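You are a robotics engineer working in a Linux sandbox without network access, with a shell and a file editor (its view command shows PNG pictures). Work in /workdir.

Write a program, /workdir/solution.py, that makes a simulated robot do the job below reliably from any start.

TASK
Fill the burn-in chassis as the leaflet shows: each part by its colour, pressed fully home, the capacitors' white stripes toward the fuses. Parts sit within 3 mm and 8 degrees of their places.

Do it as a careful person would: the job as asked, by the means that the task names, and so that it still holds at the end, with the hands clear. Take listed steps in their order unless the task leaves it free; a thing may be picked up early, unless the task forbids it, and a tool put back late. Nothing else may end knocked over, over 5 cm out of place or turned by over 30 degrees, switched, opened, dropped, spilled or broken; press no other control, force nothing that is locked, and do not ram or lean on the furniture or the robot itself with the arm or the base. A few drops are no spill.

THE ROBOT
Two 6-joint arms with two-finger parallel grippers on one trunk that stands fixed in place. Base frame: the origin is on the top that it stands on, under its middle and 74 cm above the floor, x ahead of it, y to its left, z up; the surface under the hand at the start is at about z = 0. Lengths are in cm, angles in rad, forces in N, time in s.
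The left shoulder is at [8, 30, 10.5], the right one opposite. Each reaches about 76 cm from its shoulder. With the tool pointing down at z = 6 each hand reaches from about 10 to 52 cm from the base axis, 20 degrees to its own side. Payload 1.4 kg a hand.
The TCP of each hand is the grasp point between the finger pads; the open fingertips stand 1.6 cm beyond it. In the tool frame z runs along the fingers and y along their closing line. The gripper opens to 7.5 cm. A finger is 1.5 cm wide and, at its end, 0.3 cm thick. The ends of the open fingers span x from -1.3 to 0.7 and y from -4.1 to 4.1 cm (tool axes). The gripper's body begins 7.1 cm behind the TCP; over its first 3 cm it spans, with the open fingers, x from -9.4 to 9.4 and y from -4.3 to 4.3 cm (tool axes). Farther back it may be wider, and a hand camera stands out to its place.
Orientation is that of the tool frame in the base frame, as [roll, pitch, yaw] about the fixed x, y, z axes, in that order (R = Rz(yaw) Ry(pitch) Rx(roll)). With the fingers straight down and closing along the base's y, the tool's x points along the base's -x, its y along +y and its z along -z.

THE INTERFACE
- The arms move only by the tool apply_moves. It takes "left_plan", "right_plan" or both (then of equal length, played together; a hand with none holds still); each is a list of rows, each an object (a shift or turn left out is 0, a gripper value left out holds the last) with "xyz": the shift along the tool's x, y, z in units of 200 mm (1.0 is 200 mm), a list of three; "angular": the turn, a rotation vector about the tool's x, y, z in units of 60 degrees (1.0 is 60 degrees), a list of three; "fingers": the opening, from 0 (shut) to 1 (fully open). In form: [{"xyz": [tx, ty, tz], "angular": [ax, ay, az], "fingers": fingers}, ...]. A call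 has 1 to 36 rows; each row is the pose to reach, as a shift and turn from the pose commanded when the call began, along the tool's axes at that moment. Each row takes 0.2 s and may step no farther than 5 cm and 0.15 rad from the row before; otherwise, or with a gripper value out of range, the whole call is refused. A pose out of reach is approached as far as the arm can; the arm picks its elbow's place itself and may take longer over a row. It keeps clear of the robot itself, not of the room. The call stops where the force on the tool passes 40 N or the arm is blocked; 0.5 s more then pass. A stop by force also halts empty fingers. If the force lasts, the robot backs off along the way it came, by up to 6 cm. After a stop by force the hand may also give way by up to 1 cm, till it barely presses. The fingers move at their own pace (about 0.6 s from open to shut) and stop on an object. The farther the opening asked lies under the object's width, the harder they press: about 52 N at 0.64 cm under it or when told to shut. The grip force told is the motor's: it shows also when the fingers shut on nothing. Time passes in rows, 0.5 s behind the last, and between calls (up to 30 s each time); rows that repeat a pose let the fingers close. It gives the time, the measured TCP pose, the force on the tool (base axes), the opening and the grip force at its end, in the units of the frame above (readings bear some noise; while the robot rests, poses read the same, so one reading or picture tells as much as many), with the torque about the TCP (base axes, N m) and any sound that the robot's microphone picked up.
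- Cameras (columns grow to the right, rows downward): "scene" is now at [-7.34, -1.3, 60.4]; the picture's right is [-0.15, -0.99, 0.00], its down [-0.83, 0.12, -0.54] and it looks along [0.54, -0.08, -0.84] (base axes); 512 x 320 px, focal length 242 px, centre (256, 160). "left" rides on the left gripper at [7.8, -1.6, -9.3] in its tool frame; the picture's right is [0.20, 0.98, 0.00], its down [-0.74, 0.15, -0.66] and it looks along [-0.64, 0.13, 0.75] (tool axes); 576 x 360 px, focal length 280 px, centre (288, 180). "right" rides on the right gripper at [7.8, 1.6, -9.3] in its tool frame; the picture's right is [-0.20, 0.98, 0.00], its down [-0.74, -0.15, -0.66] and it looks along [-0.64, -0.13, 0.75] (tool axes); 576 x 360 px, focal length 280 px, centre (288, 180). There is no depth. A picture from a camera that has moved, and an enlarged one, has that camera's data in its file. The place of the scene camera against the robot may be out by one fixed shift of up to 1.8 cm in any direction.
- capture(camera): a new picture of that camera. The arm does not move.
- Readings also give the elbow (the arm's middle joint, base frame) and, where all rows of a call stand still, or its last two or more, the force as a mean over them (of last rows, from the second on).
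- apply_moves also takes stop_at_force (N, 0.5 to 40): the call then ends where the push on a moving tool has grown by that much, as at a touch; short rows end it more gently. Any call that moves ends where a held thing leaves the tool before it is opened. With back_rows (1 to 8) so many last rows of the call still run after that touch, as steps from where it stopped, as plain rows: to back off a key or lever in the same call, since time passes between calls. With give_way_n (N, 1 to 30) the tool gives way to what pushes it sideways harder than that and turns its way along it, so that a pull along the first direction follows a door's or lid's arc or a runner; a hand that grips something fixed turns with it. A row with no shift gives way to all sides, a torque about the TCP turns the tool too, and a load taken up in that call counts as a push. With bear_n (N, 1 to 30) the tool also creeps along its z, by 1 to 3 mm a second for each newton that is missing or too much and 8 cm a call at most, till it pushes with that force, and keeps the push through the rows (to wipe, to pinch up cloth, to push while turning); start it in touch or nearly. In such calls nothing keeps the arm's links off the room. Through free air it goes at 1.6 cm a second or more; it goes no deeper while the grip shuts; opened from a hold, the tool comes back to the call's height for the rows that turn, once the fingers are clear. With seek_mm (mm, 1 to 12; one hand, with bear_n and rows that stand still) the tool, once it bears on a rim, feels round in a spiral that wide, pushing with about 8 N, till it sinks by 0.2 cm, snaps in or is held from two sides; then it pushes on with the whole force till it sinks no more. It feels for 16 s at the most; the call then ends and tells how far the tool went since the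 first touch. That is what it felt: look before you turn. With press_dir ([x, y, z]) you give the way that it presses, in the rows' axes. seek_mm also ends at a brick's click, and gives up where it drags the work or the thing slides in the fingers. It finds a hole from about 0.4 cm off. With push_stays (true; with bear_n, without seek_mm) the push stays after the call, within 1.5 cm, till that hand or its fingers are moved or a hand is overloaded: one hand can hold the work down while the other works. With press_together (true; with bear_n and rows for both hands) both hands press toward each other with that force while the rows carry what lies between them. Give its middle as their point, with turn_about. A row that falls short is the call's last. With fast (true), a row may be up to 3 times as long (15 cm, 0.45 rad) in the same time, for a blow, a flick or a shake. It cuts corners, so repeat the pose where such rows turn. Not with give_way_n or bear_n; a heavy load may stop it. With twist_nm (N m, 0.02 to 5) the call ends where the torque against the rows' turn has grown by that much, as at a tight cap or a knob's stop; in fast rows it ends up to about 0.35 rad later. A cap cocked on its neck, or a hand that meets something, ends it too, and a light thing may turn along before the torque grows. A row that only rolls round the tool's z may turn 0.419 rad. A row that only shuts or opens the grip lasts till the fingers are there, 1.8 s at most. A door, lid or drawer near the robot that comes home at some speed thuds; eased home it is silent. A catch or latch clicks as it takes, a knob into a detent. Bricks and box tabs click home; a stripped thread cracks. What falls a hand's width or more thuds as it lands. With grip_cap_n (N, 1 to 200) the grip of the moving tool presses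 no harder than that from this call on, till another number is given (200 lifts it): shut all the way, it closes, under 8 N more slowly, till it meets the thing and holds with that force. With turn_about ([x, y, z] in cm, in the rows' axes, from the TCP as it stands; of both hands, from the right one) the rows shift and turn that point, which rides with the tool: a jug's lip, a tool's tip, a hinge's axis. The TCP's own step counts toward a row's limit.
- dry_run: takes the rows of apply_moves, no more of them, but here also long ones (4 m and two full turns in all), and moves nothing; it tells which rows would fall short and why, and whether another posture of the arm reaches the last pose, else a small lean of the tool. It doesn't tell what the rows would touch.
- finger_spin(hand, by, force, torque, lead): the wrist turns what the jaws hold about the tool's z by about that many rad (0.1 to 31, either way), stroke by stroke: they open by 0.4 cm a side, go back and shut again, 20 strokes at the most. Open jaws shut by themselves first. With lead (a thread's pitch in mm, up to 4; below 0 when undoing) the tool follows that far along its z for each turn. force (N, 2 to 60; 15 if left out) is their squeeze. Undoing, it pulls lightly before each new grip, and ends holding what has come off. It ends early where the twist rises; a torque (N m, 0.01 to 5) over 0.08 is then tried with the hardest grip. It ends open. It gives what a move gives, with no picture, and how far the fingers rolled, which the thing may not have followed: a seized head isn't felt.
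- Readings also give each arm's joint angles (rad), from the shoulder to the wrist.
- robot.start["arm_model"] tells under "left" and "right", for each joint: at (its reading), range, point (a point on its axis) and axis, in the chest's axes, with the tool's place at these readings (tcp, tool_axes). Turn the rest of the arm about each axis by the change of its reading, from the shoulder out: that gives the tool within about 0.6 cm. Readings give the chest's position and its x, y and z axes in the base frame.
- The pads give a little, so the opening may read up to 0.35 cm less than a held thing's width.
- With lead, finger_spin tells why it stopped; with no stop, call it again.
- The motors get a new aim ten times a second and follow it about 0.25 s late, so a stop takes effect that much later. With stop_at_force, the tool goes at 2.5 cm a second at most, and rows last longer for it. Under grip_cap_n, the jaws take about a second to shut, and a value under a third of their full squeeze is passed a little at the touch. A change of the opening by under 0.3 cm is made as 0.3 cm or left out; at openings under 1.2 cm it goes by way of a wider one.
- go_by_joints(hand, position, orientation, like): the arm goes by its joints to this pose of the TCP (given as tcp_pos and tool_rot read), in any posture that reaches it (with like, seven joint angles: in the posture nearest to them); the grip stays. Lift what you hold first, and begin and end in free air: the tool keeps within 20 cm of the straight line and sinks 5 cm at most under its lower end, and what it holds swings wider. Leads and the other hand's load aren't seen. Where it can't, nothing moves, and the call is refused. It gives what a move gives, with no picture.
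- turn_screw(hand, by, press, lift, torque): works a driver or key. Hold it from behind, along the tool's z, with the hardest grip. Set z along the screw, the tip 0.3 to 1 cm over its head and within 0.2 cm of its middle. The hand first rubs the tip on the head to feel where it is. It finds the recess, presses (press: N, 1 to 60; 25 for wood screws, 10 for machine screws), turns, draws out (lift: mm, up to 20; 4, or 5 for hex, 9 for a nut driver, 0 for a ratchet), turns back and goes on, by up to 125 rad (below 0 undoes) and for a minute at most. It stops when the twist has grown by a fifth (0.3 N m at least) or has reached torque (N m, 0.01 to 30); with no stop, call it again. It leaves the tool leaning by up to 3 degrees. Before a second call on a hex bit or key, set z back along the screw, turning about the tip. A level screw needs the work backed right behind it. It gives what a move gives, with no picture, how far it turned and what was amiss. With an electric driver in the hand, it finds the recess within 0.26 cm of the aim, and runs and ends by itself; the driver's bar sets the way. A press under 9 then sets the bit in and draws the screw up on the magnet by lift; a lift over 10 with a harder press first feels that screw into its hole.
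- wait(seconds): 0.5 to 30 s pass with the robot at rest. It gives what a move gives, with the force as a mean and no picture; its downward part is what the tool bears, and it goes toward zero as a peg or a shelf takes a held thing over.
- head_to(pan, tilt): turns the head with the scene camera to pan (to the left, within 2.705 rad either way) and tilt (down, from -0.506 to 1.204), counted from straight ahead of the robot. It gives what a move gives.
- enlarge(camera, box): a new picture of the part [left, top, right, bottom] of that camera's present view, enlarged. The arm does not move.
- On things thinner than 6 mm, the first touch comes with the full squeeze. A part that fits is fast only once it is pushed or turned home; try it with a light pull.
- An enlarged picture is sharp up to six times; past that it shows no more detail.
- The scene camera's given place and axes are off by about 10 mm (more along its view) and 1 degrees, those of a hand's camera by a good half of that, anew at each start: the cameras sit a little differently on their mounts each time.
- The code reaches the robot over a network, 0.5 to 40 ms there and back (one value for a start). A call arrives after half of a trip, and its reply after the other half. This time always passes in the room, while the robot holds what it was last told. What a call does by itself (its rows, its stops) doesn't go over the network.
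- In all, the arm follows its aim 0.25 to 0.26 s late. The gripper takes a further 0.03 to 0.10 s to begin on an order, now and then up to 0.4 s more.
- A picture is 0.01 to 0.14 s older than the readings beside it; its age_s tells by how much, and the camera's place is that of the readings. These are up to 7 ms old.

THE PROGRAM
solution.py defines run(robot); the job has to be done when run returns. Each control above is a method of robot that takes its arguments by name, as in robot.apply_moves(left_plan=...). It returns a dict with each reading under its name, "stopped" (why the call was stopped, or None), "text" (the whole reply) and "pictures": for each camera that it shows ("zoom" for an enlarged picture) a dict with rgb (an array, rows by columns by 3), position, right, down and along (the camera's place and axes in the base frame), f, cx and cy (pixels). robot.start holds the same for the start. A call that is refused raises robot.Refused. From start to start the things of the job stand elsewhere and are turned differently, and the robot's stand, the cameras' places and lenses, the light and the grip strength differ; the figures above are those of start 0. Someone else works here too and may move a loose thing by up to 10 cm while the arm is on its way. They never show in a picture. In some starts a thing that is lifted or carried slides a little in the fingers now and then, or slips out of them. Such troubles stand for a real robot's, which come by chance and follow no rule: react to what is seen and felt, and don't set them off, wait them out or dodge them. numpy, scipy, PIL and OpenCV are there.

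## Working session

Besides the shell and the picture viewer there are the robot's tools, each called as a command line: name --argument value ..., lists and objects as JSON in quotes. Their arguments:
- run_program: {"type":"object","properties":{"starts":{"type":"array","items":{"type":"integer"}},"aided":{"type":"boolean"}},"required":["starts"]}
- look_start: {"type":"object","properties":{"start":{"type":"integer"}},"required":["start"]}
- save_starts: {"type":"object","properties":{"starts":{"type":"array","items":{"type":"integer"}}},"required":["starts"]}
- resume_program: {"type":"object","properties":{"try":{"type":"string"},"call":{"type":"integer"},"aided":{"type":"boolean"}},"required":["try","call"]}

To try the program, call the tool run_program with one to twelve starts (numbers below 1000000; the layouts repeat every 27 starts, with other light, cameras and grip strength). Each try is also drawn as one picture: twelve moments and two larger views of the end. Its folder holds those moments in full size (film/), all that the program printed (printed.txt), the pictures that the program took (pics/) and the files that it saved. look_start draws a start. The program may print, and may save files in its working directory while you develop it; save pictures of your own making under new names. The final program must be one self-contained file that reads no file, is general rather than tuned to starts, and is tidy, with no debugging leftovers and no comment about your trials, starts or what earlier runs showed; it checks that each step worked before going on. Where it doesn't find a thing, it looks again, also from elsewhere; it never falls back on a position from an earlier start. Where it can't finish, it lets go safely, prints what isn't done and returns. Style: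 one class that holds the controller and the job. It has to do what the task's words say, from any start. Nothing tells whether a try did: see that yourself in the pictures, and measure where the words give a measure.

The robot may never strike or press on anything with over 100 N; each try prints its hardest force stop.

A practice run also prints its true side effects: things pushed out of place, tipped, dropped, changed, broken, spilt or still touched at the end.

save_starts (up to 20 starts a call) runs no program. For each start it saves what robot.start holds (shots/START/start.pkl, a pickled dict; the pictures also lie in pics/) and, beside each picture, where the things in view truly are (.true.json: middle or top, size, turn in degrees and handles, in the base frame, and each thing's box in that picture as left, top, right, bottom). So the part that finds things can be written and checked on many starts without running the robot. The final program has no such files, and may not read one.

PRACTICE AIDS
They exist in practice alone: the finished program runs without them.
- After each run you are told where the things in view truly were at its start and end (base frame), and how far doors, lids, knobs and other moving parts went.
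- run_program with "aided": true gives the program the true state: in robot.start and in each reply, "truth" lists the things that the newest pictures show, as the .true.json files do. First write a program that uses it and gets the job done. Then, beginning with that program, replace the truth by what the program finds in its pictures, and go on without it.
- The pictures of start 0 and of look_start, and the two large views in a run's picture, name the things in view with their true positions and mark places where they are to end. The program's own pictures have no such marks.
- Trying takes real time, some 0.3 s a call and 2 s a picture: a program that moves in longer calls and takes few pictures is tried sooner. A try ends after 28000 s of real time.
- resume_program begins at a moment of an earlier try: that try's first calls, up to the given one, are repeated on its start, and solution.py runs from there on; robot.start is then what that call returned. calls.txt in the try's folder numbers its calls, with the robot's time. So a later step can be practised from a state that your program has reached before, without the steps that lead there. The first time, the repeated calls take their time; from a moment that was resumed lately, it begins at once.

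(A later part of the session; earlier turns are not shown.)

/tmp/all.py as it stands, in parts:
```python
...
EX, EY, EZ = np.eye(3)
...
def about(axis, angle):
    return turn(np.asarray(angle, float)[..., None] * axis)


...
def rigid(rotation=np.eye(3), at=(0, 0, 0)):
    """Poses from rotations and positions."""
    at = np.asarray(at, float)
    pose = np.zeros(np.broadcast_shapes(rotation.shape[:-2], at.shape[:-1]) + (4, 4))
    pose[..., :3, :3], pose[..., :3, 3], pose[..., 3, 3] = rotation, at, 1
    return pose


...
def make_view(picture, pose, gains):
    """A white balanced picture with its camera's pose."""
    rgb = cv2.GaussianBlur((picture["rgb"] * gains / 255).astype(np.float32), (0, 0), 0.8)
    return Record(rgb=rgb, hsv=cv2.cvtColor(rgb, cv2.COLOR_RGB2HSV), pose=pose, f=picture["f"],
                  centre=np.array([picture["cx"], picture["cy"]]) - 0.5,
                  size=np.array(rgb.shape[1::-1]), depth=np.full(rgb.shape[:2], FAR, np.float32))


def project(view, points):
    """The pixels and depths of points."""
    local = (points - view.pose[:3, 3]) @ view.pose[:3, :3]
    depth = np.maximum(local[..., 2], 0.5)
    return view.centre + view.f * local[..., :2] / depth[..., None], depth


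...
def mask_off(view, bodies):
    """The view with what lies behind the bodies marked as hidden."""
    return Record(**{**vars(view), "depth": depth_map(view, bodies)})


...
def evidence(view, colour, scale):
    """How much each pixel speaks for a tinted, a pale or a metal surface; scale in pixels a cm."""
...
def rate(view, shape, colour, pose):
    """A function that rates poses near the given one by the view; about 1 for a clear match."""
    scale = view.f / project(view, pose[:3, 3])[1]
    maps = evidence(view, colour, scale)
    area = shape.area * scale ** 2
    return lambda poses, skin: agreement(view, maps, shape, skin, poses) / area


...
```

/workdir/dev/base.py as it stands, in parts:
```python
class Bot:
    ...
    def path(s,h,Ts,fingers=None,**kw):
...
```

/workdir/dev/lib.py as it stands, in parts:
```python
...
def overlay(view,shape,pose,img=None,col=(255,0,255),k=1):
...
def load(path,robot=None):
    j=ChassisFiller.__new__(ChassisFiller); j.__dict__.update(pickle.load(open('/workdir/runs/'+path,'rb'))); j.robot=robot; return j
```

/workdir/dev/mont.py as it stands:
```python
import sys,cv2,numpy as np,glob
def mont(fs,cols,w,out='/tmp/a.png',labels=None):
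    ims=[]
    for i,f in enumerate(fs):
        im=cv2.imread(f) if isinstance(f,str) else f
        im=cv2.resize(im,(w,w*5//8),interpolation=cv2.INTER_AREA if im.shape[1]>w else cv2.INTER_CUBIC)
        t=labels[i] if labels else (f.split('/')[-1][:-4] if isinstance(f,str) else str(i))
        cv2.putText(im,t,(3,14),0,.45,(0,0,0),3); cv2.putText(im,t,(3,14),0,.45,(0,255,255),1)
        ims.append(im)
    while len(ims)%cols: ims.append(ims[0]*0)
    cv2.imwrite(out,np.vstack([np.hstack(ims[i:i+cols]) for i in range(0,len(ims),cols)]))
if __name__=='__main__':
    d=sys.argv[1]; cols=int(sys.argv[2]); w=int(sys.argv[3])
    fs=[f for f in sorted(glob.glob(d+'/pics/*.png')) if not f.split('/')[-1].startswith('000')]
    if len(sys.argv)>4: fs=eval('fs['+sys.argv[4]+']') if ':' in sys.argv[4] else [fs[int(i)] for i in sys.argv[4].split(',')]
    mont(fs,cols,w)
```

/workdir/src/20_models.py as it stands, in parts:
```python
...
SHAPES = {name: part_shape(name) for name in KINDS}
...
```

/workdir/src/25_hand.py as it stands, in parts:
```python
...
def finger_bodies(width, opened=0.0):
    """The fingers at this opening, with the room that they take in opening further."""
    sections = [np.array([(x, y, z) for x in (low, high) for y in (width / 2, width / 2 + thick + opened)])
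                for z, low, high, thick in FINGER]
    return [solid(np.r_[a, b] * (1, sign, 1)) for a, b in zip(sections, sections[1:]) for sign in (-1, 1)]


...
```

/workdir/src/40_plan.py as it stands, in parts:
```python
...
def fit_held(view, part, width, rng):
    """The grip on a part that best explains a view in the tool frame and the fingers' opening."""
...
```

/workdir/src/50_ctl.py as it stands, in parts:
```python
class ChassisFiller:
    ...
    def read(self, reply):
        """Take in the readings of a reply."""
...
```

```bash
cd /workdir; wc -l runs/024_start*/out.txt; head -75 runs/024_start0/out.txt | cut -c1-190; echo; head -12 runs/024_start5/out.txt | cut -c1-260; tail -5 runs/024_start5/out.txt | cut -c1-200
```

```text
  588 runs/024_start0/out.txt
   58 runs/024_start5/out.txt
  646 total
[  34    9.7] survey 13
[  76  101.0] prepared [('blu', 'fus', np.float64(0.94)), ('blu', 'fus', np.float64(1.74)), ('yel', 'fus', np.float64(1.26)), ('yel', 'fus', np.float64(1.98)), ('ora', 'rel', np.float64(1.11
[  76  101.0] PICK C1 right blue [  5.91 -29.84   2.06] cost 1.42 onward 1.27 lean -90 roll -60 at [0.89 0.   0.8 ] tilt 3 open 4.1
[  78  109.1]   located blue capacitor [  5.9  -29.81   2.19] [-0.53 -0.84  0.  ] m 1.02 err [ 0.17 -0.07  0.09]
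[  86  118.8]   closed right w 2.40 lean -90 roll -61 at [0.8  0.   0.73] miss [0.08 0.11 0.06]
[  88  120.7]   held lean -91 roll -62 at [0.84 0.   0.85] score 0.90 share 0.91 moved 0.18
[  88  120.7]        err [ 0.23 -0.05  0.03]
[  88  120.7] PASS right cost 1.30
[  88  120.7]   meeting [ 0.52 -0.19  0.35 -0.13 -0.28  1.72] lean -18 roll-150 at [-0.61  0.    1.77] room 0.61
[  90  124.3]   held lean  91 roll -95 at [0.85 0.01 0.8 ] score 0.91 share 0.90 moved 4.65
[  90  124.3]        err [-0.1   0.72  0.45]
[  90  124.3] ** Setback with C1: the part has slid in the fingers
[  91  124.3]   held lean  91 roll-108 at [0.85 0.01 0.8 ] score 0.94 share 0.90 moved 0.28
[  91  124.3]        err [-0.09  0.72  0.45]
[  91  124.3] PASS right cost 3.12
[  91  124.3]   meeting [ 0.66 -0.09  0.52 -0.15 -1.13  1.9 ] lean 150 roll -30 at [-0.98  0.    2.16] room 0.80
[  93  127.7]   held lean  90 roll-106 at [0.84 0.   0.84] score 0.86 share 0.79 moved 0.12
[  93  127.7]        err [0.38 0.51 0.78]
[  95  132.9]   offered [-0.12  0.12  0.08 -1.03 -1.57  1.78]
[  97  134.3]   offered [ 0.09 -0.08 -0.05 -1.02 -1.    1.45]
[ 103  141.5]   closed left w 2.45 lean 150 roll -30 at [-1.15  0.    2.04] miss [ 0.2  -0.16  0.14]
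[ 107  145.4]   held lean -34 roll-142 at [-1.38  0.03  2.14] score 0.12 share 0.75 moved 4.88
[ 107  145.4] ** Setback with C1: the part is not seen in the fingers
[ 109  150.3]   held lean -30 roll-141 at [-1.28  0.03  2.17] score 0.10 share 0.74 moved 4.83
[ 109  150.3] ** Setback with C1: the part is not seen in the fingers
[ 109  150.3] PUT left
[ 128  167.3] survey 13
[ 128  167.3] PICK C1 right blue [-12.55   8.11   1.93] cost 1.77 onward 1.62 lean -90 roll  45 at [0.89 0.   0.8 ] tilt 2 open 4.1
[ 131  179.1]   located blue capacitor [-12.43  10.91   2.27] [-0.42  0.91  0.01] m 0.47 err [ 0.19 -2.2   0.17]
[ 133  182.1] ** Setback with C1: a part is no longer where it was
[ 146  190.0] survey 13
[ 146  190.0] PICK C1 right blue [-11.55  13.91   2.02] cost 1.99 onward 1.39 lean -90 roll -15 at [0.89 0.   1.1 ] tilt 15 open 4.1
[ 149  201.7]   located blue capacitor [-11.38  13.76   2.25] [-0.43  0.9   0.01] m 1.21 err [ 0.24 -0.15  0.15]
[ 156  210.2]   closed right w 2.36 lean-105 roll  -1 at [0.72 0.   1.63] miss [ 0.03  0.22 -0.12]
[ 158  212.1]   held lean-105 roll  -1 at [0.66 0.01 1.32] score 1.05 share 0.96 moved 0.33
[ 158  212.1]        err [ 0.04 -0.02  0.2 ]
[ 158  212.1] PASS right cost 1.41
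[ 158  212.1]   meeting [ 0.52 -0.59  1.06 -0.69 -0.83  1.7 ] lean -18 roll  60 at [-0.61  0.    1.77] room 0.53
[ 161  219.4]   held lean-106 roll  -5 at [0.6  0.01 1.36] score 0.99 share 0.95 moved 0.19
[ 161  219.4]        err [ 0.19 -0.06  0.03]
[ 163  222.9]   offered [ 0.2   0.09  0.11  2.46 -5.49 -1.42]
[ 165  224.5]   offered [-0.06 -0.11  0.05  0.33  1.44 -0.71]
[ 170  230.6]   closed left w 2.38 lean -18 roll  60 at [-0.79  0.    1.62] miss [0.08 0.06 0.17]
[ 174  234.3]   held lean -16 roll  61 at [-0.66  0.    1.63] score 0.22 share 0.88 moved 0.26
[ 174  234.3]        err [ 0.19 -0.02  0.11]
[ 175  238.7] SEAT C1 left lean -16 roll  61 at [-0.66  0.    1.63]
[ 178  242.8]   held lean -16 roll  62 at [-0.7   0.01  1.7 ] score 0.66 share 0.90 moved 0.10
[ 178  242.8]        err [-0.02  0.04 -0.17]
[ 181  245.6]     pins [-2.15 -0.65  5.9   0.66  1.    0.45] grip [-0.66  0.01  1.65] err [ 0.13  0.01 -0.11]
[ 184  247.7]     pins [ 1.41 -0.09  5.26  0.55 -0.45 -1.27] grip [-0.67  0.01  1.66] err [ 0.12  0.07 -0.07]
[ 187  249.8]     pins [ 0.44 -0.15  5.6   0.55 -0.53 -1.9 ] grip [-0.67  0.01  1.65] err [ 0.12 -0.04 -0.04]
[ 190  251.9]     pins [ 1.02 -0.5   5.6   0.72 -0.38 -0.63] grip [-0.66  0.01  1.65] err [ 0.09  0.02 -0.04]
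[ 191  254.3]   press 6
[ 193  257.3]     pins [-0.19 -0.53 -3.37  1.02  0.99 -0.31] grip [-0.65  0.    1.63] err [ 0.12  0.   -0.04]
[ 196  259.4]     pins [-0.22 -1.72  0.03  0.98  0.92 -0.29] grip [-0.65  0.    1.63] err [ 0.12 -0.11  0.3 ]
[ 199  261.5]     pins [-0.26 -1.67  0.02  0.75  0.81 -0.76] grip [-0.65  0.    1.62] err [ 0.11 -0.1   0.3 ]
[ 202  263.6]     pins [-0.27 -1.63 -0.16  0.7   0.79 -1.06] grip [-0.65  0.01  1.63] err [ 0.11 -0.09  0.28]
[ 205  265.6]     pins [-0.27 -1.62 -0.14  0.72  0.67 -1.13] grip [-0.65  0.01  1.63] err [ 0.1  -0.09  0.29]
[ 208  267.8]     pins [-0.27 -1.65 -0.15  0.68  0.66 -1.22] grip [-0.65  0.01  1.63] err [ 0.1  -0.09  0.28]
[ 211  269.8]     pins [-0.29 -1.65 -0.01  0.67  0.52 -1.17] grip [-0.65  0.01  1.63] err [ 0.09 -0.09  0.3 ]
[ 214  272.1]     pins [-0.3  -1.67 -0.02  0.6   0.37 -1.17] grip [-0.65  0.01  1.63] err [ 0.08 -0.09  0.3 ]
[ 217  274.3]     pins [-0.32 -1.71  0.05  0.64  0.41 -1.13] grip [-0.64  0.01  1.62] err [ 0.08 -0.1   0.31]
[ 220  276.4]     pins [-0.33 -1.72  0.05  0.7   0.34 -1.16] grip [-0.64  0.01  1.62] err [ 0.08 -0.1   0.31]
[ 223  280.8]   press 6
[ 225  283.8]     pins [-0.29 -1.7  -0.49  0.51  0.7  -0.96] grip [-0.65  0.01  1.63] err [ 0.1  -0.09  0.25]
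[ 228  285.8]     pins [-0.36 -1.94 -0.36  0.46  0.64 -0.86] grip [-0.64  0.01  1.63] err [ 0.09 -0.11  0.26]
[ 231  287.9]     pins [-0.36 -1.96 -0.34  0.49  0.5  -1.09] grip [-0.65  0.01  1.63] err [ 0.08 -0.12  0.27]
[ 234  290.0]     pins [-0.39 -1.95 -0.26  0.64  0.34 -1.18] grip [-0.64  0.01  1.62] err [ 0.07 -0.12  0.27]
[ 237  292.1]     pins [-0.39 -1.96 -0.44  0.58  0.38 -1.15] grip [-0.64  0.01  1.63] err [ 0.08 -0.12  0.26]
[ 240  294.2]     pins [-0.41 -1.97 -0.32  0.66  0.33 -1.13] grip [-0.64  0.01  1.62] err [ 0.07 -0.13  0.27]
[ 243  296.3]     pins [-0.38 -1.96 -0.39  0.66  0.31 -1.13] grip [-0.64  0.01  1.63] err [ 0.07 -0.12  0.26]
[ 246  298.4]     pins [-0.39 -1.96 -0.35  0.74  0.26 -1.19] grip [-0.64  0.01  1.63] err [ 0.07 -0.13  0.26]
[ 249  300.4]     pins [-0.41 -1.95 -0.33  0.84  0.19 -1.2 ] grip [-0.64  0.01  1.63] err [ 0.07 -0.13  0.27]
[ 252  302.5]     pins [-0.42 -1.97 -0.28  0.79  0.14 -1.24] grip [-0.64  0.01  1.62] err [ 0.06 -0.13  0.27]
[ 255  306.9]   press 6

[  34    9.5] survey 13
[  78  112.7] prepared [('blu', 'fus', np.float64(1.24)), ('blu', 'fus', np.float64(1.15)), ('yel', 'fus', np.float64(1.72)), ('ora', 'rel', np.float64(0.9)), ('ora', 'rel', np.float64(1.29)), ('yel', 'fus', np.float64(1.15)), ('red', 'lin', np.float64(0.91)),
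[  78  112.7] PICK C1 right blue [12.58 15.23  2.03] cost 2.96 onward 2.33 lean -75 roll-105 at [0.86 0.   0.87] tilt 24 open 4.1
[  80  122.8]   located blue capacitor [12.85 14.98  2.18] [ 0.88 -0.47  0.02] m 0.70 err [ 0.43 -0.32  0.09]
[  85  128.4] ** Setback with C1: a part is no longer where it was
[  98  134.4] survey 13
[  98  134.4] PICK C1 right blue [12.53 15.23  2.09] cost 2.96 onward 2.33 lean -75 roll-105 at [0.86 0.   0.87] tilt 24 open 4.1
[ 100  144.6]   located blue capacitor [12.88 14.94  2.16] [ 0.88 -0.47  0.02] m 0.73 err [ 0.46 -0.36  0.07]
[ 105  150.0] ** Setback with C1: a part is no longer where it was
[ 119  156.4] survey 13
[ 119  156.4] PICK C1 right blue [12.61 15.24  2.  ] cost 3.12 onward 2.33 lean -75 roll-105 at [0.86 0.   1.07] tilt 24 open 4.1
[ 121  166.4]   located blue capacitor [12.88 14.94  2.16] [ 0.88 -0.47  0.02] m 0.72 err [ 0.46 -0.36  0.07]
[ 348  413.8] survey 13
[ 348  413.8] PICK C1 left blue [12.56 15.24  2.06] cost 2.71 onward 1.79 lean -75 roll -60 at [0.86 0.   1.07] tilt 33 open 4.1
[ 350  421.9]   located blue capacitor [12.77 15.68  1.94] [ 0.89 -0.45  0.03] m 0.71 err [ 0.36  0.39 -0.15]
[ 355  427.5] ** Setback with C1: a part is no longer where it was
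[ 369  433.1] survey 13
```

```bash
cd /workdir && grep -v "pins \[\|  err \[\|press 6" runs/024_start0/out.txt | sed -n 36,130p | cut -c1-150
```

```text
[ 165  224.5]   offered [-0.06 -0.11  0.05  0.33  1.44 -0.71]
[ 170  230.6]   closed left w 2.38 lean -18 roll  60 at [-0.79  0.    1.62] miss [0.08 0.06 0.17]
[ 174  234.3]   held lean -16 roll  61 at [-0.66  0.    1.63] score 0.22 share 0.88 moved 0.26
[ 175  238.7] SEAT C1 left lean -16 roll  61 at [-0.66  0.    1.63]
[ 178  242.8]   held lean -16 roll  62 at [-0.7   0.01  1.7 ] score 0.66 share 0.90 moved 0.10
[ 355  390.7] ** Setback with C1: the pins do not find their holes
[ 357  392.7]   held lean -15 roll  60 at [-0.67  0.02  1.67] score 0.67 share 0.91 moved 0.05
[ 357  392.7] SEAT C1 left lean -15 roll  60 at [-0.67  0.02  1.67]
[ 360  394.6]   held lean -15 roll  61 at [-0.69  0.02  1.69] score 0.68 share 0.89 moved 0.03
[ 534  539.8] ** Setback with C1: the pins do not find their holes
[ 536  541.7]   held lean -15 roll  60 at [-0.67  0.02  1.67] score 0.66 share 0.91 moved 0.09
[ 536  541.7] SEAT C1 left lean -15 roll  60 at [-0.67  0.02  1.67]
[ 539  543.7]   held lean -15 roll  60 at [-0.67  0.02  1.69] score 0.68 share 0.91 moved 0.02
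[ 693  674.6] ** Setback with C1: the pins do not find their holes
[ 694  676.6] PUT left
[ 712  693.9] survey 13
[ 712  693.9] PICK C1 right blue [-13.41   4.     2.27] cost 2.03 onward 1.76 lean 120 roll-120 at [-0.77  0.    1.24] tilt 30 open 4.1
[ 714  705.9]   located blue capacitor [-13.25   3.93   2.05] [-0.23 -0.97 -0.01] m 1.02 err [ 0.15 -0.08 -0.06]
[ 722  716.0]   closed right w 2.40 lean 119 roll-120 at [-1.21  0.    1.43] miss [ 0.24  0.02 -0.08]
[ 724  717.9]   held lean 119 roll-123 at [-1.1   0.02  1.3 ] score 0.72 share 0.81 moved 0.22
[ 724  717.9] PASS right cost 1.72
[ 724  717.9]   meeting [ 0.39 -0.89  1.12 -1.03 -1.01 -0.62] lean   0 roll  60 at [0.   0.   2.42] room 0.81
[ 726  720.9]   held lean 119 roll-135 at [-1.09  0.01  1.28] score 0.60 share 0.90 moved 0.29
[ 728  724.9]   offered [ 0.09  0.36  0.17 -1.19 -3.81 -3.48]
[ 730  726.6]   offered [-0.09 -0.22  0.   -0.05 -1.39 -1.44]
[ 736  733.6]   closed left w 2.35 lean   0 roll  61 at [-0.15  0.    2.42] miss [0.16 0.01 0.01]
[ 740  737.7]   held lean   0 roll 119 at [-0.09  0.02  2.55] score 0.21 share 0.70 moved 1.30
[ 741  743.6] PASS left cost 2.48
[ 741  743.6]   meeting [-0.47 -0.95  1.23 -1.6   1.02  0.52] lean 150 roll -60 at [-0.98  0.    1.71] room 1.00
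[ 743  746.6]   held lean  -1 roll  76 at [-0.25 -0.    2.72] score 0.20 share 0.67 moved 1.14
[ 745  752.5]   offered [ 0.03 -0.37 -0.23 -0.14 -0.46  1.95]
[ 747  753.5]   offered [-0.05  0.07  0.   -0.03  0.07  0.28]
[ 753  760.9]   closed right w 2.36 lean 150 roll -59 at [-1.24  0.    1.65] miss [ 0.27 -0.    0.05]
[ 757  764.6]   held lean 150 roll -65 at [-1.28  0.01  1.87] score 0.61 share 0.85 moved 0.29
[ 758  769.3] PASS right cost 1.26
[ 758  769.3]   meeting [ 0.4  -0.93  1.14 -1.24 -0.8   0.  ] lean -18 roll  60 at [-0.61  0.    1.77] room 0.93
[ 760  772.3]   held lean 150 roll -67 at [-1.3  -0.01  1.9 ] score 0.54 share 0.75 moved 0.08
[ 762  777.8]   offered [ 0.06  0.19  0.19 -6.07 -1.23 -3.86]
[ 764  779.2]   offered [ 0.02 -0.19  0.04  0.93 -0.45  0.74]
[ 768  784.3]   closed left w 2.39 lean -18 roll  61 at [-0.77  0.    1.72] miss [ 0.15 -0.18  0.07]
[ 772  788.0]   held lean -13 roll  61 at [-0.61  0.04  1.82] score 0.23 share 0.84 moved 0.39
[ 773  793.5] SEAT C1 left lean -13 roll  61 at [-0.61  0.04  1.82]
[ 777  801.4]   held lean -13 roll  62 at [-0.63  0.02  1.84] score 0.65 share 0.92 moved 0.07
[ 790  815.4]   press 27
[ 792  819.7]   proud 0.02 kin -0.05 err [ 0.    0.   -0.06]
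[ 796  823.2]   proud -0.01 kin 2.97 err [ 0.    0.   -0.06]
[ 796  823.2] DONE C1 err [ 0.    0.   -0.06]
[ 796  823.2] PICK C2 left brown [ 4.9  31.43  2.18] cost 1.46 onward 1.30 lean -90 roll-105 at [0.89 0.   0.8 ] tilt 4 open 4.1
[ 798  828.0]   located brown capacitor [ 4.98 31.37  2.1 ] [0.71 0.71 0.02] m 0.77 err [ 0.19 -0.02  0.01]
[ 802  833.0] ** Setback with C2: a part is no longer where it was
[ 812  836.4] survey 12
[ 812  836.4] PICK C2 left brown [ 5.   31.49  2.06] cost 1.49 onward 1.30 lean -90 roll-105 at [0.89 0.   0.8 ] tilt 6 open 4.1
[ 814  844.1]   located brown capacitor [ 4.88 31.53  2.21] [0.71 0.7  0.03] m 0.76 err [0.09 0.13 0.12]
[ 822  853.8]   closed left w 2.38 lean -90 roll-105 at [0.87 0.   0.54] miss [-0.   -0.    0.26]
[ 824  855.7]   held lean -89 roll-104 at [0.84 0.01 0.7 ] score 0.40 share 0.76 moved 0.26
[ 824  855.7] PASS left cost 1.41
[ 824  855.7]   meeting [-0.41 -0.48  0.78 -0.73  0.7  -1.4 ] lean -18 roll 150 at [-0.61  0.    1.77] room 0.53
[ 826  859.5]   held lean -89 roll-104 at [0.83 0.01 0.71] score 0.50 share 0.70 moved 0.03
[ 828  864.5]   offered [-0.19 -0.18  0.04 -1.72 -0.7   1.56]
[ 830  866.0]   offered [ 0.03  0.1   0.11  0.56 -0.23 -0.06]
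[ 836  873.2]   closed right w 2.38 lean -19 roll 149 at [-0.64  0.    1.72] miss [ 0.02 -0.11  0.04]
[ 840  877.0]   held lean -33 roll 146 at [-1.15 -0.03  1.88] score 0.42 share 0.56 moved 1.11
[ 841  880.8] SEAT C2 right lean -33 roll 146 at [-1.15 -0.03  1.88]
[ 845  889.1]   held lean -39 roll 151 at [-1.3  -0.04  1.74] score 0.49 share 0.63 moved 0.55
[ 849  892.2]   held lean -24 roll 149 at [-0.93 -0.    1.97] score 0.34 share 0.62 moved 1.02
[ 856  896.7]   held lean -39 roll 151 at [-1.33 -0.04  1.77] score 0.46 share 0.61 moved 1.17
[ 860  898.9]   held lean -25 roll 149 at [-0.96 -0.02  1.99] score 0.38 share 0.64 moved 0.99
[ 864  901.2]   held lean -39 roll 151 at [-1.29 -0.04  1.73] score 0.48 share 0.64 moved 0.98
[ 868  903.4]   held lean -39 roll 151 at [-1.29 -0.04  1.71] score 0.41 share 0.57 moved 0.03
[ 872  905.6]   held lean -40 roll 151 at [-1.3  -0.03  1.73] score 0.29 share 0.55 moved 0.03
[ 876  907.8]   held lean -39 roll 151 at [-1.28 -0.04  1.71] score 0.32 share 0.58 moved 0.03
[ 880  910.0]   held lean -40 roll 151 at [-1.3  -0.04  1.73] score 0.27 share 0.58 moved 0.04
[ 886  917.5]   held lean -39 roll 171 at [-1.26 -0.03  1.66] score 0.29 share 0.49 moved 0.45
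[ 887  918.9]   press 27
[ 889  923.3]   proud 999.00 kin 0.35 err [-0.6   0.3  -0.86]
[ 890  924.4]   press 31
[ 891  927.6]   !! apply_moves stopped in row 14 (right hand): the arm was blocked; the commanded pose is now the measured one ['stops so far: 1', 'st
[ 892  928.3] ** Setback with C2: stopped in row 14 (right hand): the arm was blocked; the commanded pose is now the measured one
[ 894  930.3]   held lean -40 roll 151 at [-1.3  -0.04  1.71] score 0.30 share 0.53 moved 0.44
[ 894  930.3] SEAT C2 right lean -40 roll 151 at [-1.3  -0.04  1.71]
[ 897  932.3]   held lean -35 roll 151 at [-1.2  -0.03  1.83] score 0.45 share 0.56 moved 0.35
[ 901  935.2]   held lean -39 roll 151 at [-1.29 -0.04  1.73] score 0.46 share 0.59 moved 0.30
[ 905  937.4]   held lean -40 roll 151 at [-1.3  -0.04  1.72] score 0.46 share 0.59 moved 0.04
[ 909  939.6]   held lean -39 roll 151 at [-1.29 -0.04  1.72] score 0.47 share 0.58 moved 0.01
[ 913  941.9]   held lean -39 roll 151 at [-1.3  -0.04  1.73] score 0.39 share 0.61 moved 0.02
[ 917  944.0]   held lean -39 roll 151 at [-1.29 -0.04  1.71] score 0.39 share 0.55 moved 0.03
[ 921  946.3]   held lean -39 roll 151 at [-1.28 -0.04  1.7 ] score 0.37 share 0.56 moved 0.02
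[ 925  948.5]   held lean -39 roll 151 at [-1.3  -0.04  1.72] score 0.47 share 0.58 moved 0.04
[ 929  950.6]   held lean -24 roll 149 at [-0.93 -0.01  1.99] score 0.37 share 0.62 moved 1.06
[ 933  952.8]   held lean -40 roll 162 at [-1.28 -0.03  1.68] score 0.41 share 0.51 moved 1.28
[ 939  960.3]   held lean -24 roll 148 at [-0.91  0.01  1.98] score 0.29 share 0.60 moved 1.31
[ 943  962.5]   held lean -40 roll 151 at [-1.32 -0.04  1.76] score 0.36 share 0.60 moved 1.09
[ 947  964.7]   held lean -39 roll 151 at [-1.32 -0.04  1.75] score 0.40 share 0.61 moved 0.02
[ 951  966.9]   held lean -39 roll 151 at [-1.31 -0.04  1.72] score 0.31 share 0.59 moved 0.04
[ 955  969.1]   held lean -40 roll 151 at [-1.39 -0.04  1.83] score 0.36 share 0.63 moved 0.15
```

```bash
cd /workdir && python3 - <<'E'
import sys; sys.path.insert(0,'dev')
from mont import mont
import glob
g=lambda r,n: glob.glob(f'runs/{r}/pics/{n:03d}_*.png')[0]
mont([g('024_start0',n) for n in (78,88,90,93,95,97,107,174,178,181)]+[g('024_start5',n) for n in (80,85)],3,500)
E
```

```text
Traceback (most recent call last):
  File "<stdin>", line 5, in <module>
  File "<stdin>", line 4, in <lambda>
IndexError: list index out of range
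```

```bash
cd /workdir && ls runs/024_start0/pics | grep png | sed -n '40,75p' | tr '\n' ' '; ls runs/024_start0/pics | wc -l;  ls runs/024_start0 | head -30 | tr '\n' ' '; sed -n '76,92p' runs/024_start0/calls.txt | cut -c1-150; du -sh runs/024_start0; df -h /workdir | tail -1; cat dev/data.py
```

```text
061_left.png 066_zoom.png 068_zoom.png 071_right.png 074_right.png 078_right.png 081_right.png 083_right.png 086_right.png 088_right.png 093_zoom.png 099_zoom.png 1000_right.png 1001_zoom.png 1004_right.png 1005_zoom.png 1008_right.png 1009_zoom.png 1012_right.png 1013_zoom.png 1016_right.png 1017_zoom.png 1020_right.png 1021_zoom.png 1024_right.png 1025_zoom.png 1028_right.png 1029_zoom.png 1034_right.png 1035_zoom.png 1038_right.png 1039_zoom.png 1042_right.png 1043_zoom.png 1046_right.png 1047_zoom.png 986
calls.txt end.pkl film film.png out.txt pics printed.txt s109.pkl s1112.pkl s1141.pkl s1156.pkl s1170.pkl s1172.pkl s1188.pkl s128.pkl s146.pkl s158.pkl s175.pkl s357.pkl s536.pkl s694.pkl s712.pkl s724.pkl s741.pkl s758.pkl s76.pkl s773.pkl s796.pkl s812.pkl s824.pkl 76 101.0 s apply_moves
77 109.1 s apply_moves
78 109.2 s enlarge
79 111.2 s apply_moves
80 112.6 s apply_moves
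81 113.8 s apply_moves
82 114.9 s apply_moves
83 114.9 s enlarge
84 116.8 s apply_moves
85 117.9 s apply_moves
86 118.8 s apply_moves
87 120.7 s apply_moves
88 120.7 s enlarge
89 124.3 s apply_moves
90 124.3 s enlarge
91 124.4 s enlarge
92 127.7 s apply_moves
1.8G	runs/024_start0
/dev/vda        252G  6.3G   75G   8% /
import pickle, numpy as np
def pics(run):
    L=pickle.load(open(f'/workdir/runs/{run}/log.pkl','rb')); out=[]
    for e in L:
        if e['kind']=='pic':
            p=dict(list(e['r']['pictures'].values())[0]); p.update(cam=e['cam'],tag=e['tag'],state=e['state'],cmd=e['cmd'],truth=e['r'].get('truth'),C=e.get('C')); out.append(p)
    return out
```

```bash
cd /workdir && rm -f runs/024_start*/s*.pkl && cat >> dev/mont.py <<'E'
def picfile(run,n):
    calls=[int(l.split()[0]) for l in open(f'/workdir/runs/{run}/calls.txt') if l.split()[-1] in('enlarge','capture')]
    fs=sorted((f for f in glob.glob(f'/workdir/runs/{run}/pics/*.png') if not f.split('/')[-1].startswith('000')),key=lambda f:int(f.split('/')[-1].split('_')[0]))
    return fs[calls.index(n)]
E
python3 - <<'E'
import sys; sys.path.insert(0,'/workdir/dev')
from mont import *
N=[('024_start0',n) for n in (88,90,95,107,174,178,181,802,840,845)]+[('024_start5',n) for n in (80,85)]
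mont([picfile(*a) for a in N],3,520,labels=[str(a[1]) for a in N])
E
```

```text
(no output)
```

View /tmp/a.png

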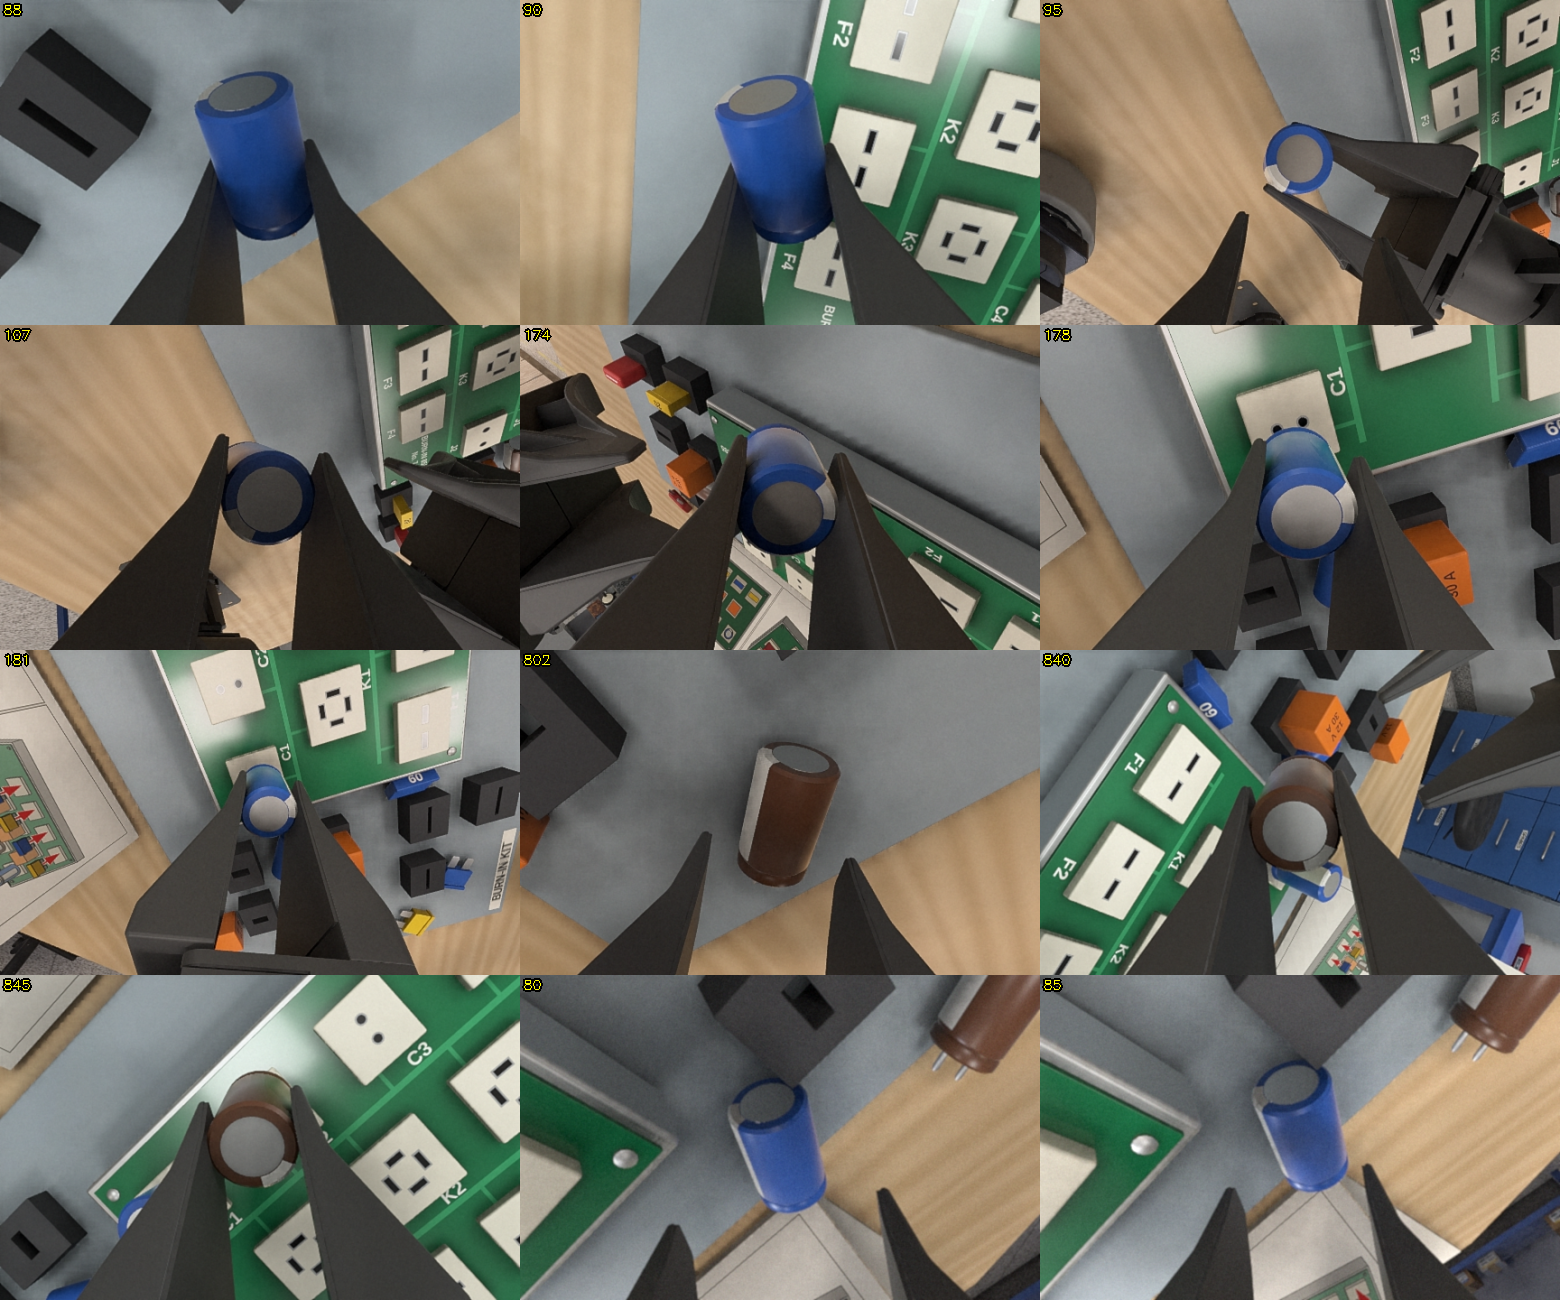

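```bash
cd /workdir && cat >> dev/lib.py <<'E'
import json
from mont import picfile
def oldview(run,n,pose,gains):
    f=picfile(run,n); p=json.load(open(f[:-4]+'.json')); p['rgb']=cv2.imread(f)[...,::-1]
    if 'f' not in p: print(p.keys())
    return make_view(p,pose,gains)
def G(lean,roll,at): return rigid(about(EY,np.radians(lean))@about(EZ,np.radians(roll)),at)
def gd(g): return 'lean%4.0f roll%4.0f at %s'%(np.degrees(np.arctan2(g[0,2],g[2,2])),np.degrees(np.arctan2(g[1,0],g[1,1])),g[:3,3])
E
cat > dev/t10.py <<'E'
exec(open('/workdir/dev/lib.py').read())
j=load('024_start0/end.pkl')
C=[(88,1,'blue',G(-90,-61,[.8,0,.73])),(90,1,'blue',G(-91,-62,[.84,0,.85])),(174,0,'blue',G(-18,60,[-.79,0,1.62])),(178,0,'blue',G(-16,61,[-.66,0,1.63])),
(740,0,'blue',G(0,61,[-.15,0,2.42])),(743,0,'blue',G(0,61,[-.15,0,2.42])),(757,1,'blue',G(150,-59,[-1.24,0,1.65])),(772,0,'blue',G(-18,61,[-.77,0,1.72])),
(824,0,'brown',G(-90,-105,[.87,0,.54])),(840,1,'brown',G(-19,149,[-.64,0,1.72])),(845,1,'brown',G(-19,149,[-.64,0,1.72])),(849,1,'brown',G(-19,149,[-.64,0,1.72]))]
ims=[];maps=[]
for n,a,col,g in C:
    arm=j.arms[a]; v=mask_off(oldview('024_start0',n,arm.mount,arm.gains),finger_bodies(2.4)); part=Record(shape=SHAPES['capacitor'],colour=col,pose=g,ratings=[])
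    t=time.time(); f=fit_held(v,part,2.4,j.rng); print(n,gd(g),'->',gd(f.pose),'%.2f %.2f t %.1f'%(f.score,f.share,time.time()-t))
    c=project(v,g[:3,3])[0].astype(int); crop=lambda im,k:im[(c[1]-110)*k:(c[1]+110)*k,(c[0]-110)*k:(c[0]+110)*k]
    ims.append(crop(overlay(v,part.shape,f.pose,k=2),2)[::1,::1])
    m=rate(v,part.shape,col,g).maps if hasattr(rate(v,part.shape,col,g),'maps') else evidence(v,col,45)
    maps.append(crop((np.clip(m.transpose(1,2,0)*.5+.5,0,1)*255).astype(np.uint8),1))
R=lambda L,n:np.vstack([np.hstack(L[i:i+n]) for i in range(0,len(L),n)])
cv2.imwrite('/tmp/a.png',np.vstack([cv2.resize(R(ims,6),None,fx=.6,fy=.6,interpolation=cv2.INTER_AREA),cv2.resize(R(maps,6),None,fx=1.2,fy=1.2)]))
E
python3 dev/t10.py
```

```text
88 lean -90 roll -61 at [0.8  0.   0.73] -> lean -91 roll -62 at [0.84 0.   0.85] 0.90 0.90 t 0.1
90 lean -91 roll -62 at [0.84 0.   0.85] -> lean  92 roll -93 at [0.86 0.01 0.78] 0.91 0.87 t 0.1
174 lean -18 roll  60 at [-0.79  0.    1.62] -> lean -16 roll  62 at [-0.68  0.    1.65] 0.23 0.86 t 0.1
178 lean -16 roll  61 at [-0.66  0.    1.63] -> lean -16 roll  62 at [-0.69  0.01  1.69] 0.67 0.89 t 0.1
740 lean   0 roll  61 at [-0.15  0.    2.42] -> lean-179 roll-101 at [-0.12  0.02  2.59] 0.17 0.72 t 0.1
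743 lean   0 roll  61 at [-0.15  0.    2.42] -> lean   1 roll  74 at [-0.12  0.03  2.59] 0.26 0.83 t 0.1
757 lean 150 roll -59 at [-1.24  0.    1.65] -> lean 150 roll -54 at [-1.29  0.    1.88] 0.54 0.82 t 0.1
772 lean -18 roll  61 at [-0.77  0.    1.72] -> lean -13 roll  62 at [-0.62  0.03  1.83] 0.23 0.85 t 0.1
824 lean -90 roll-105 at [0.87 0.   0.54] -> lean -89 roll-104 at [0.84 0.01 0.69] 0.40 0.74 t 0.1
840 lean -19 roll 149 at [-0.64  0.    1.72] -> lean -28 roll 147 at [-1.13 -0.04  2.02] 0.41 0.53 t 0.1
845 lean -19 roll 149 at [-0.64  0.    1.72] -> lean -39 roll 151 at [-1.3  -0.04  1.74] 0.46 0.63 t 0.1
849 lean -19 roll 149 at [-0.64  0.    1.72] -> lean -39 roll 151 at [-1.3  -0.03  1.74] 0.38 0.61 t 0.1
```

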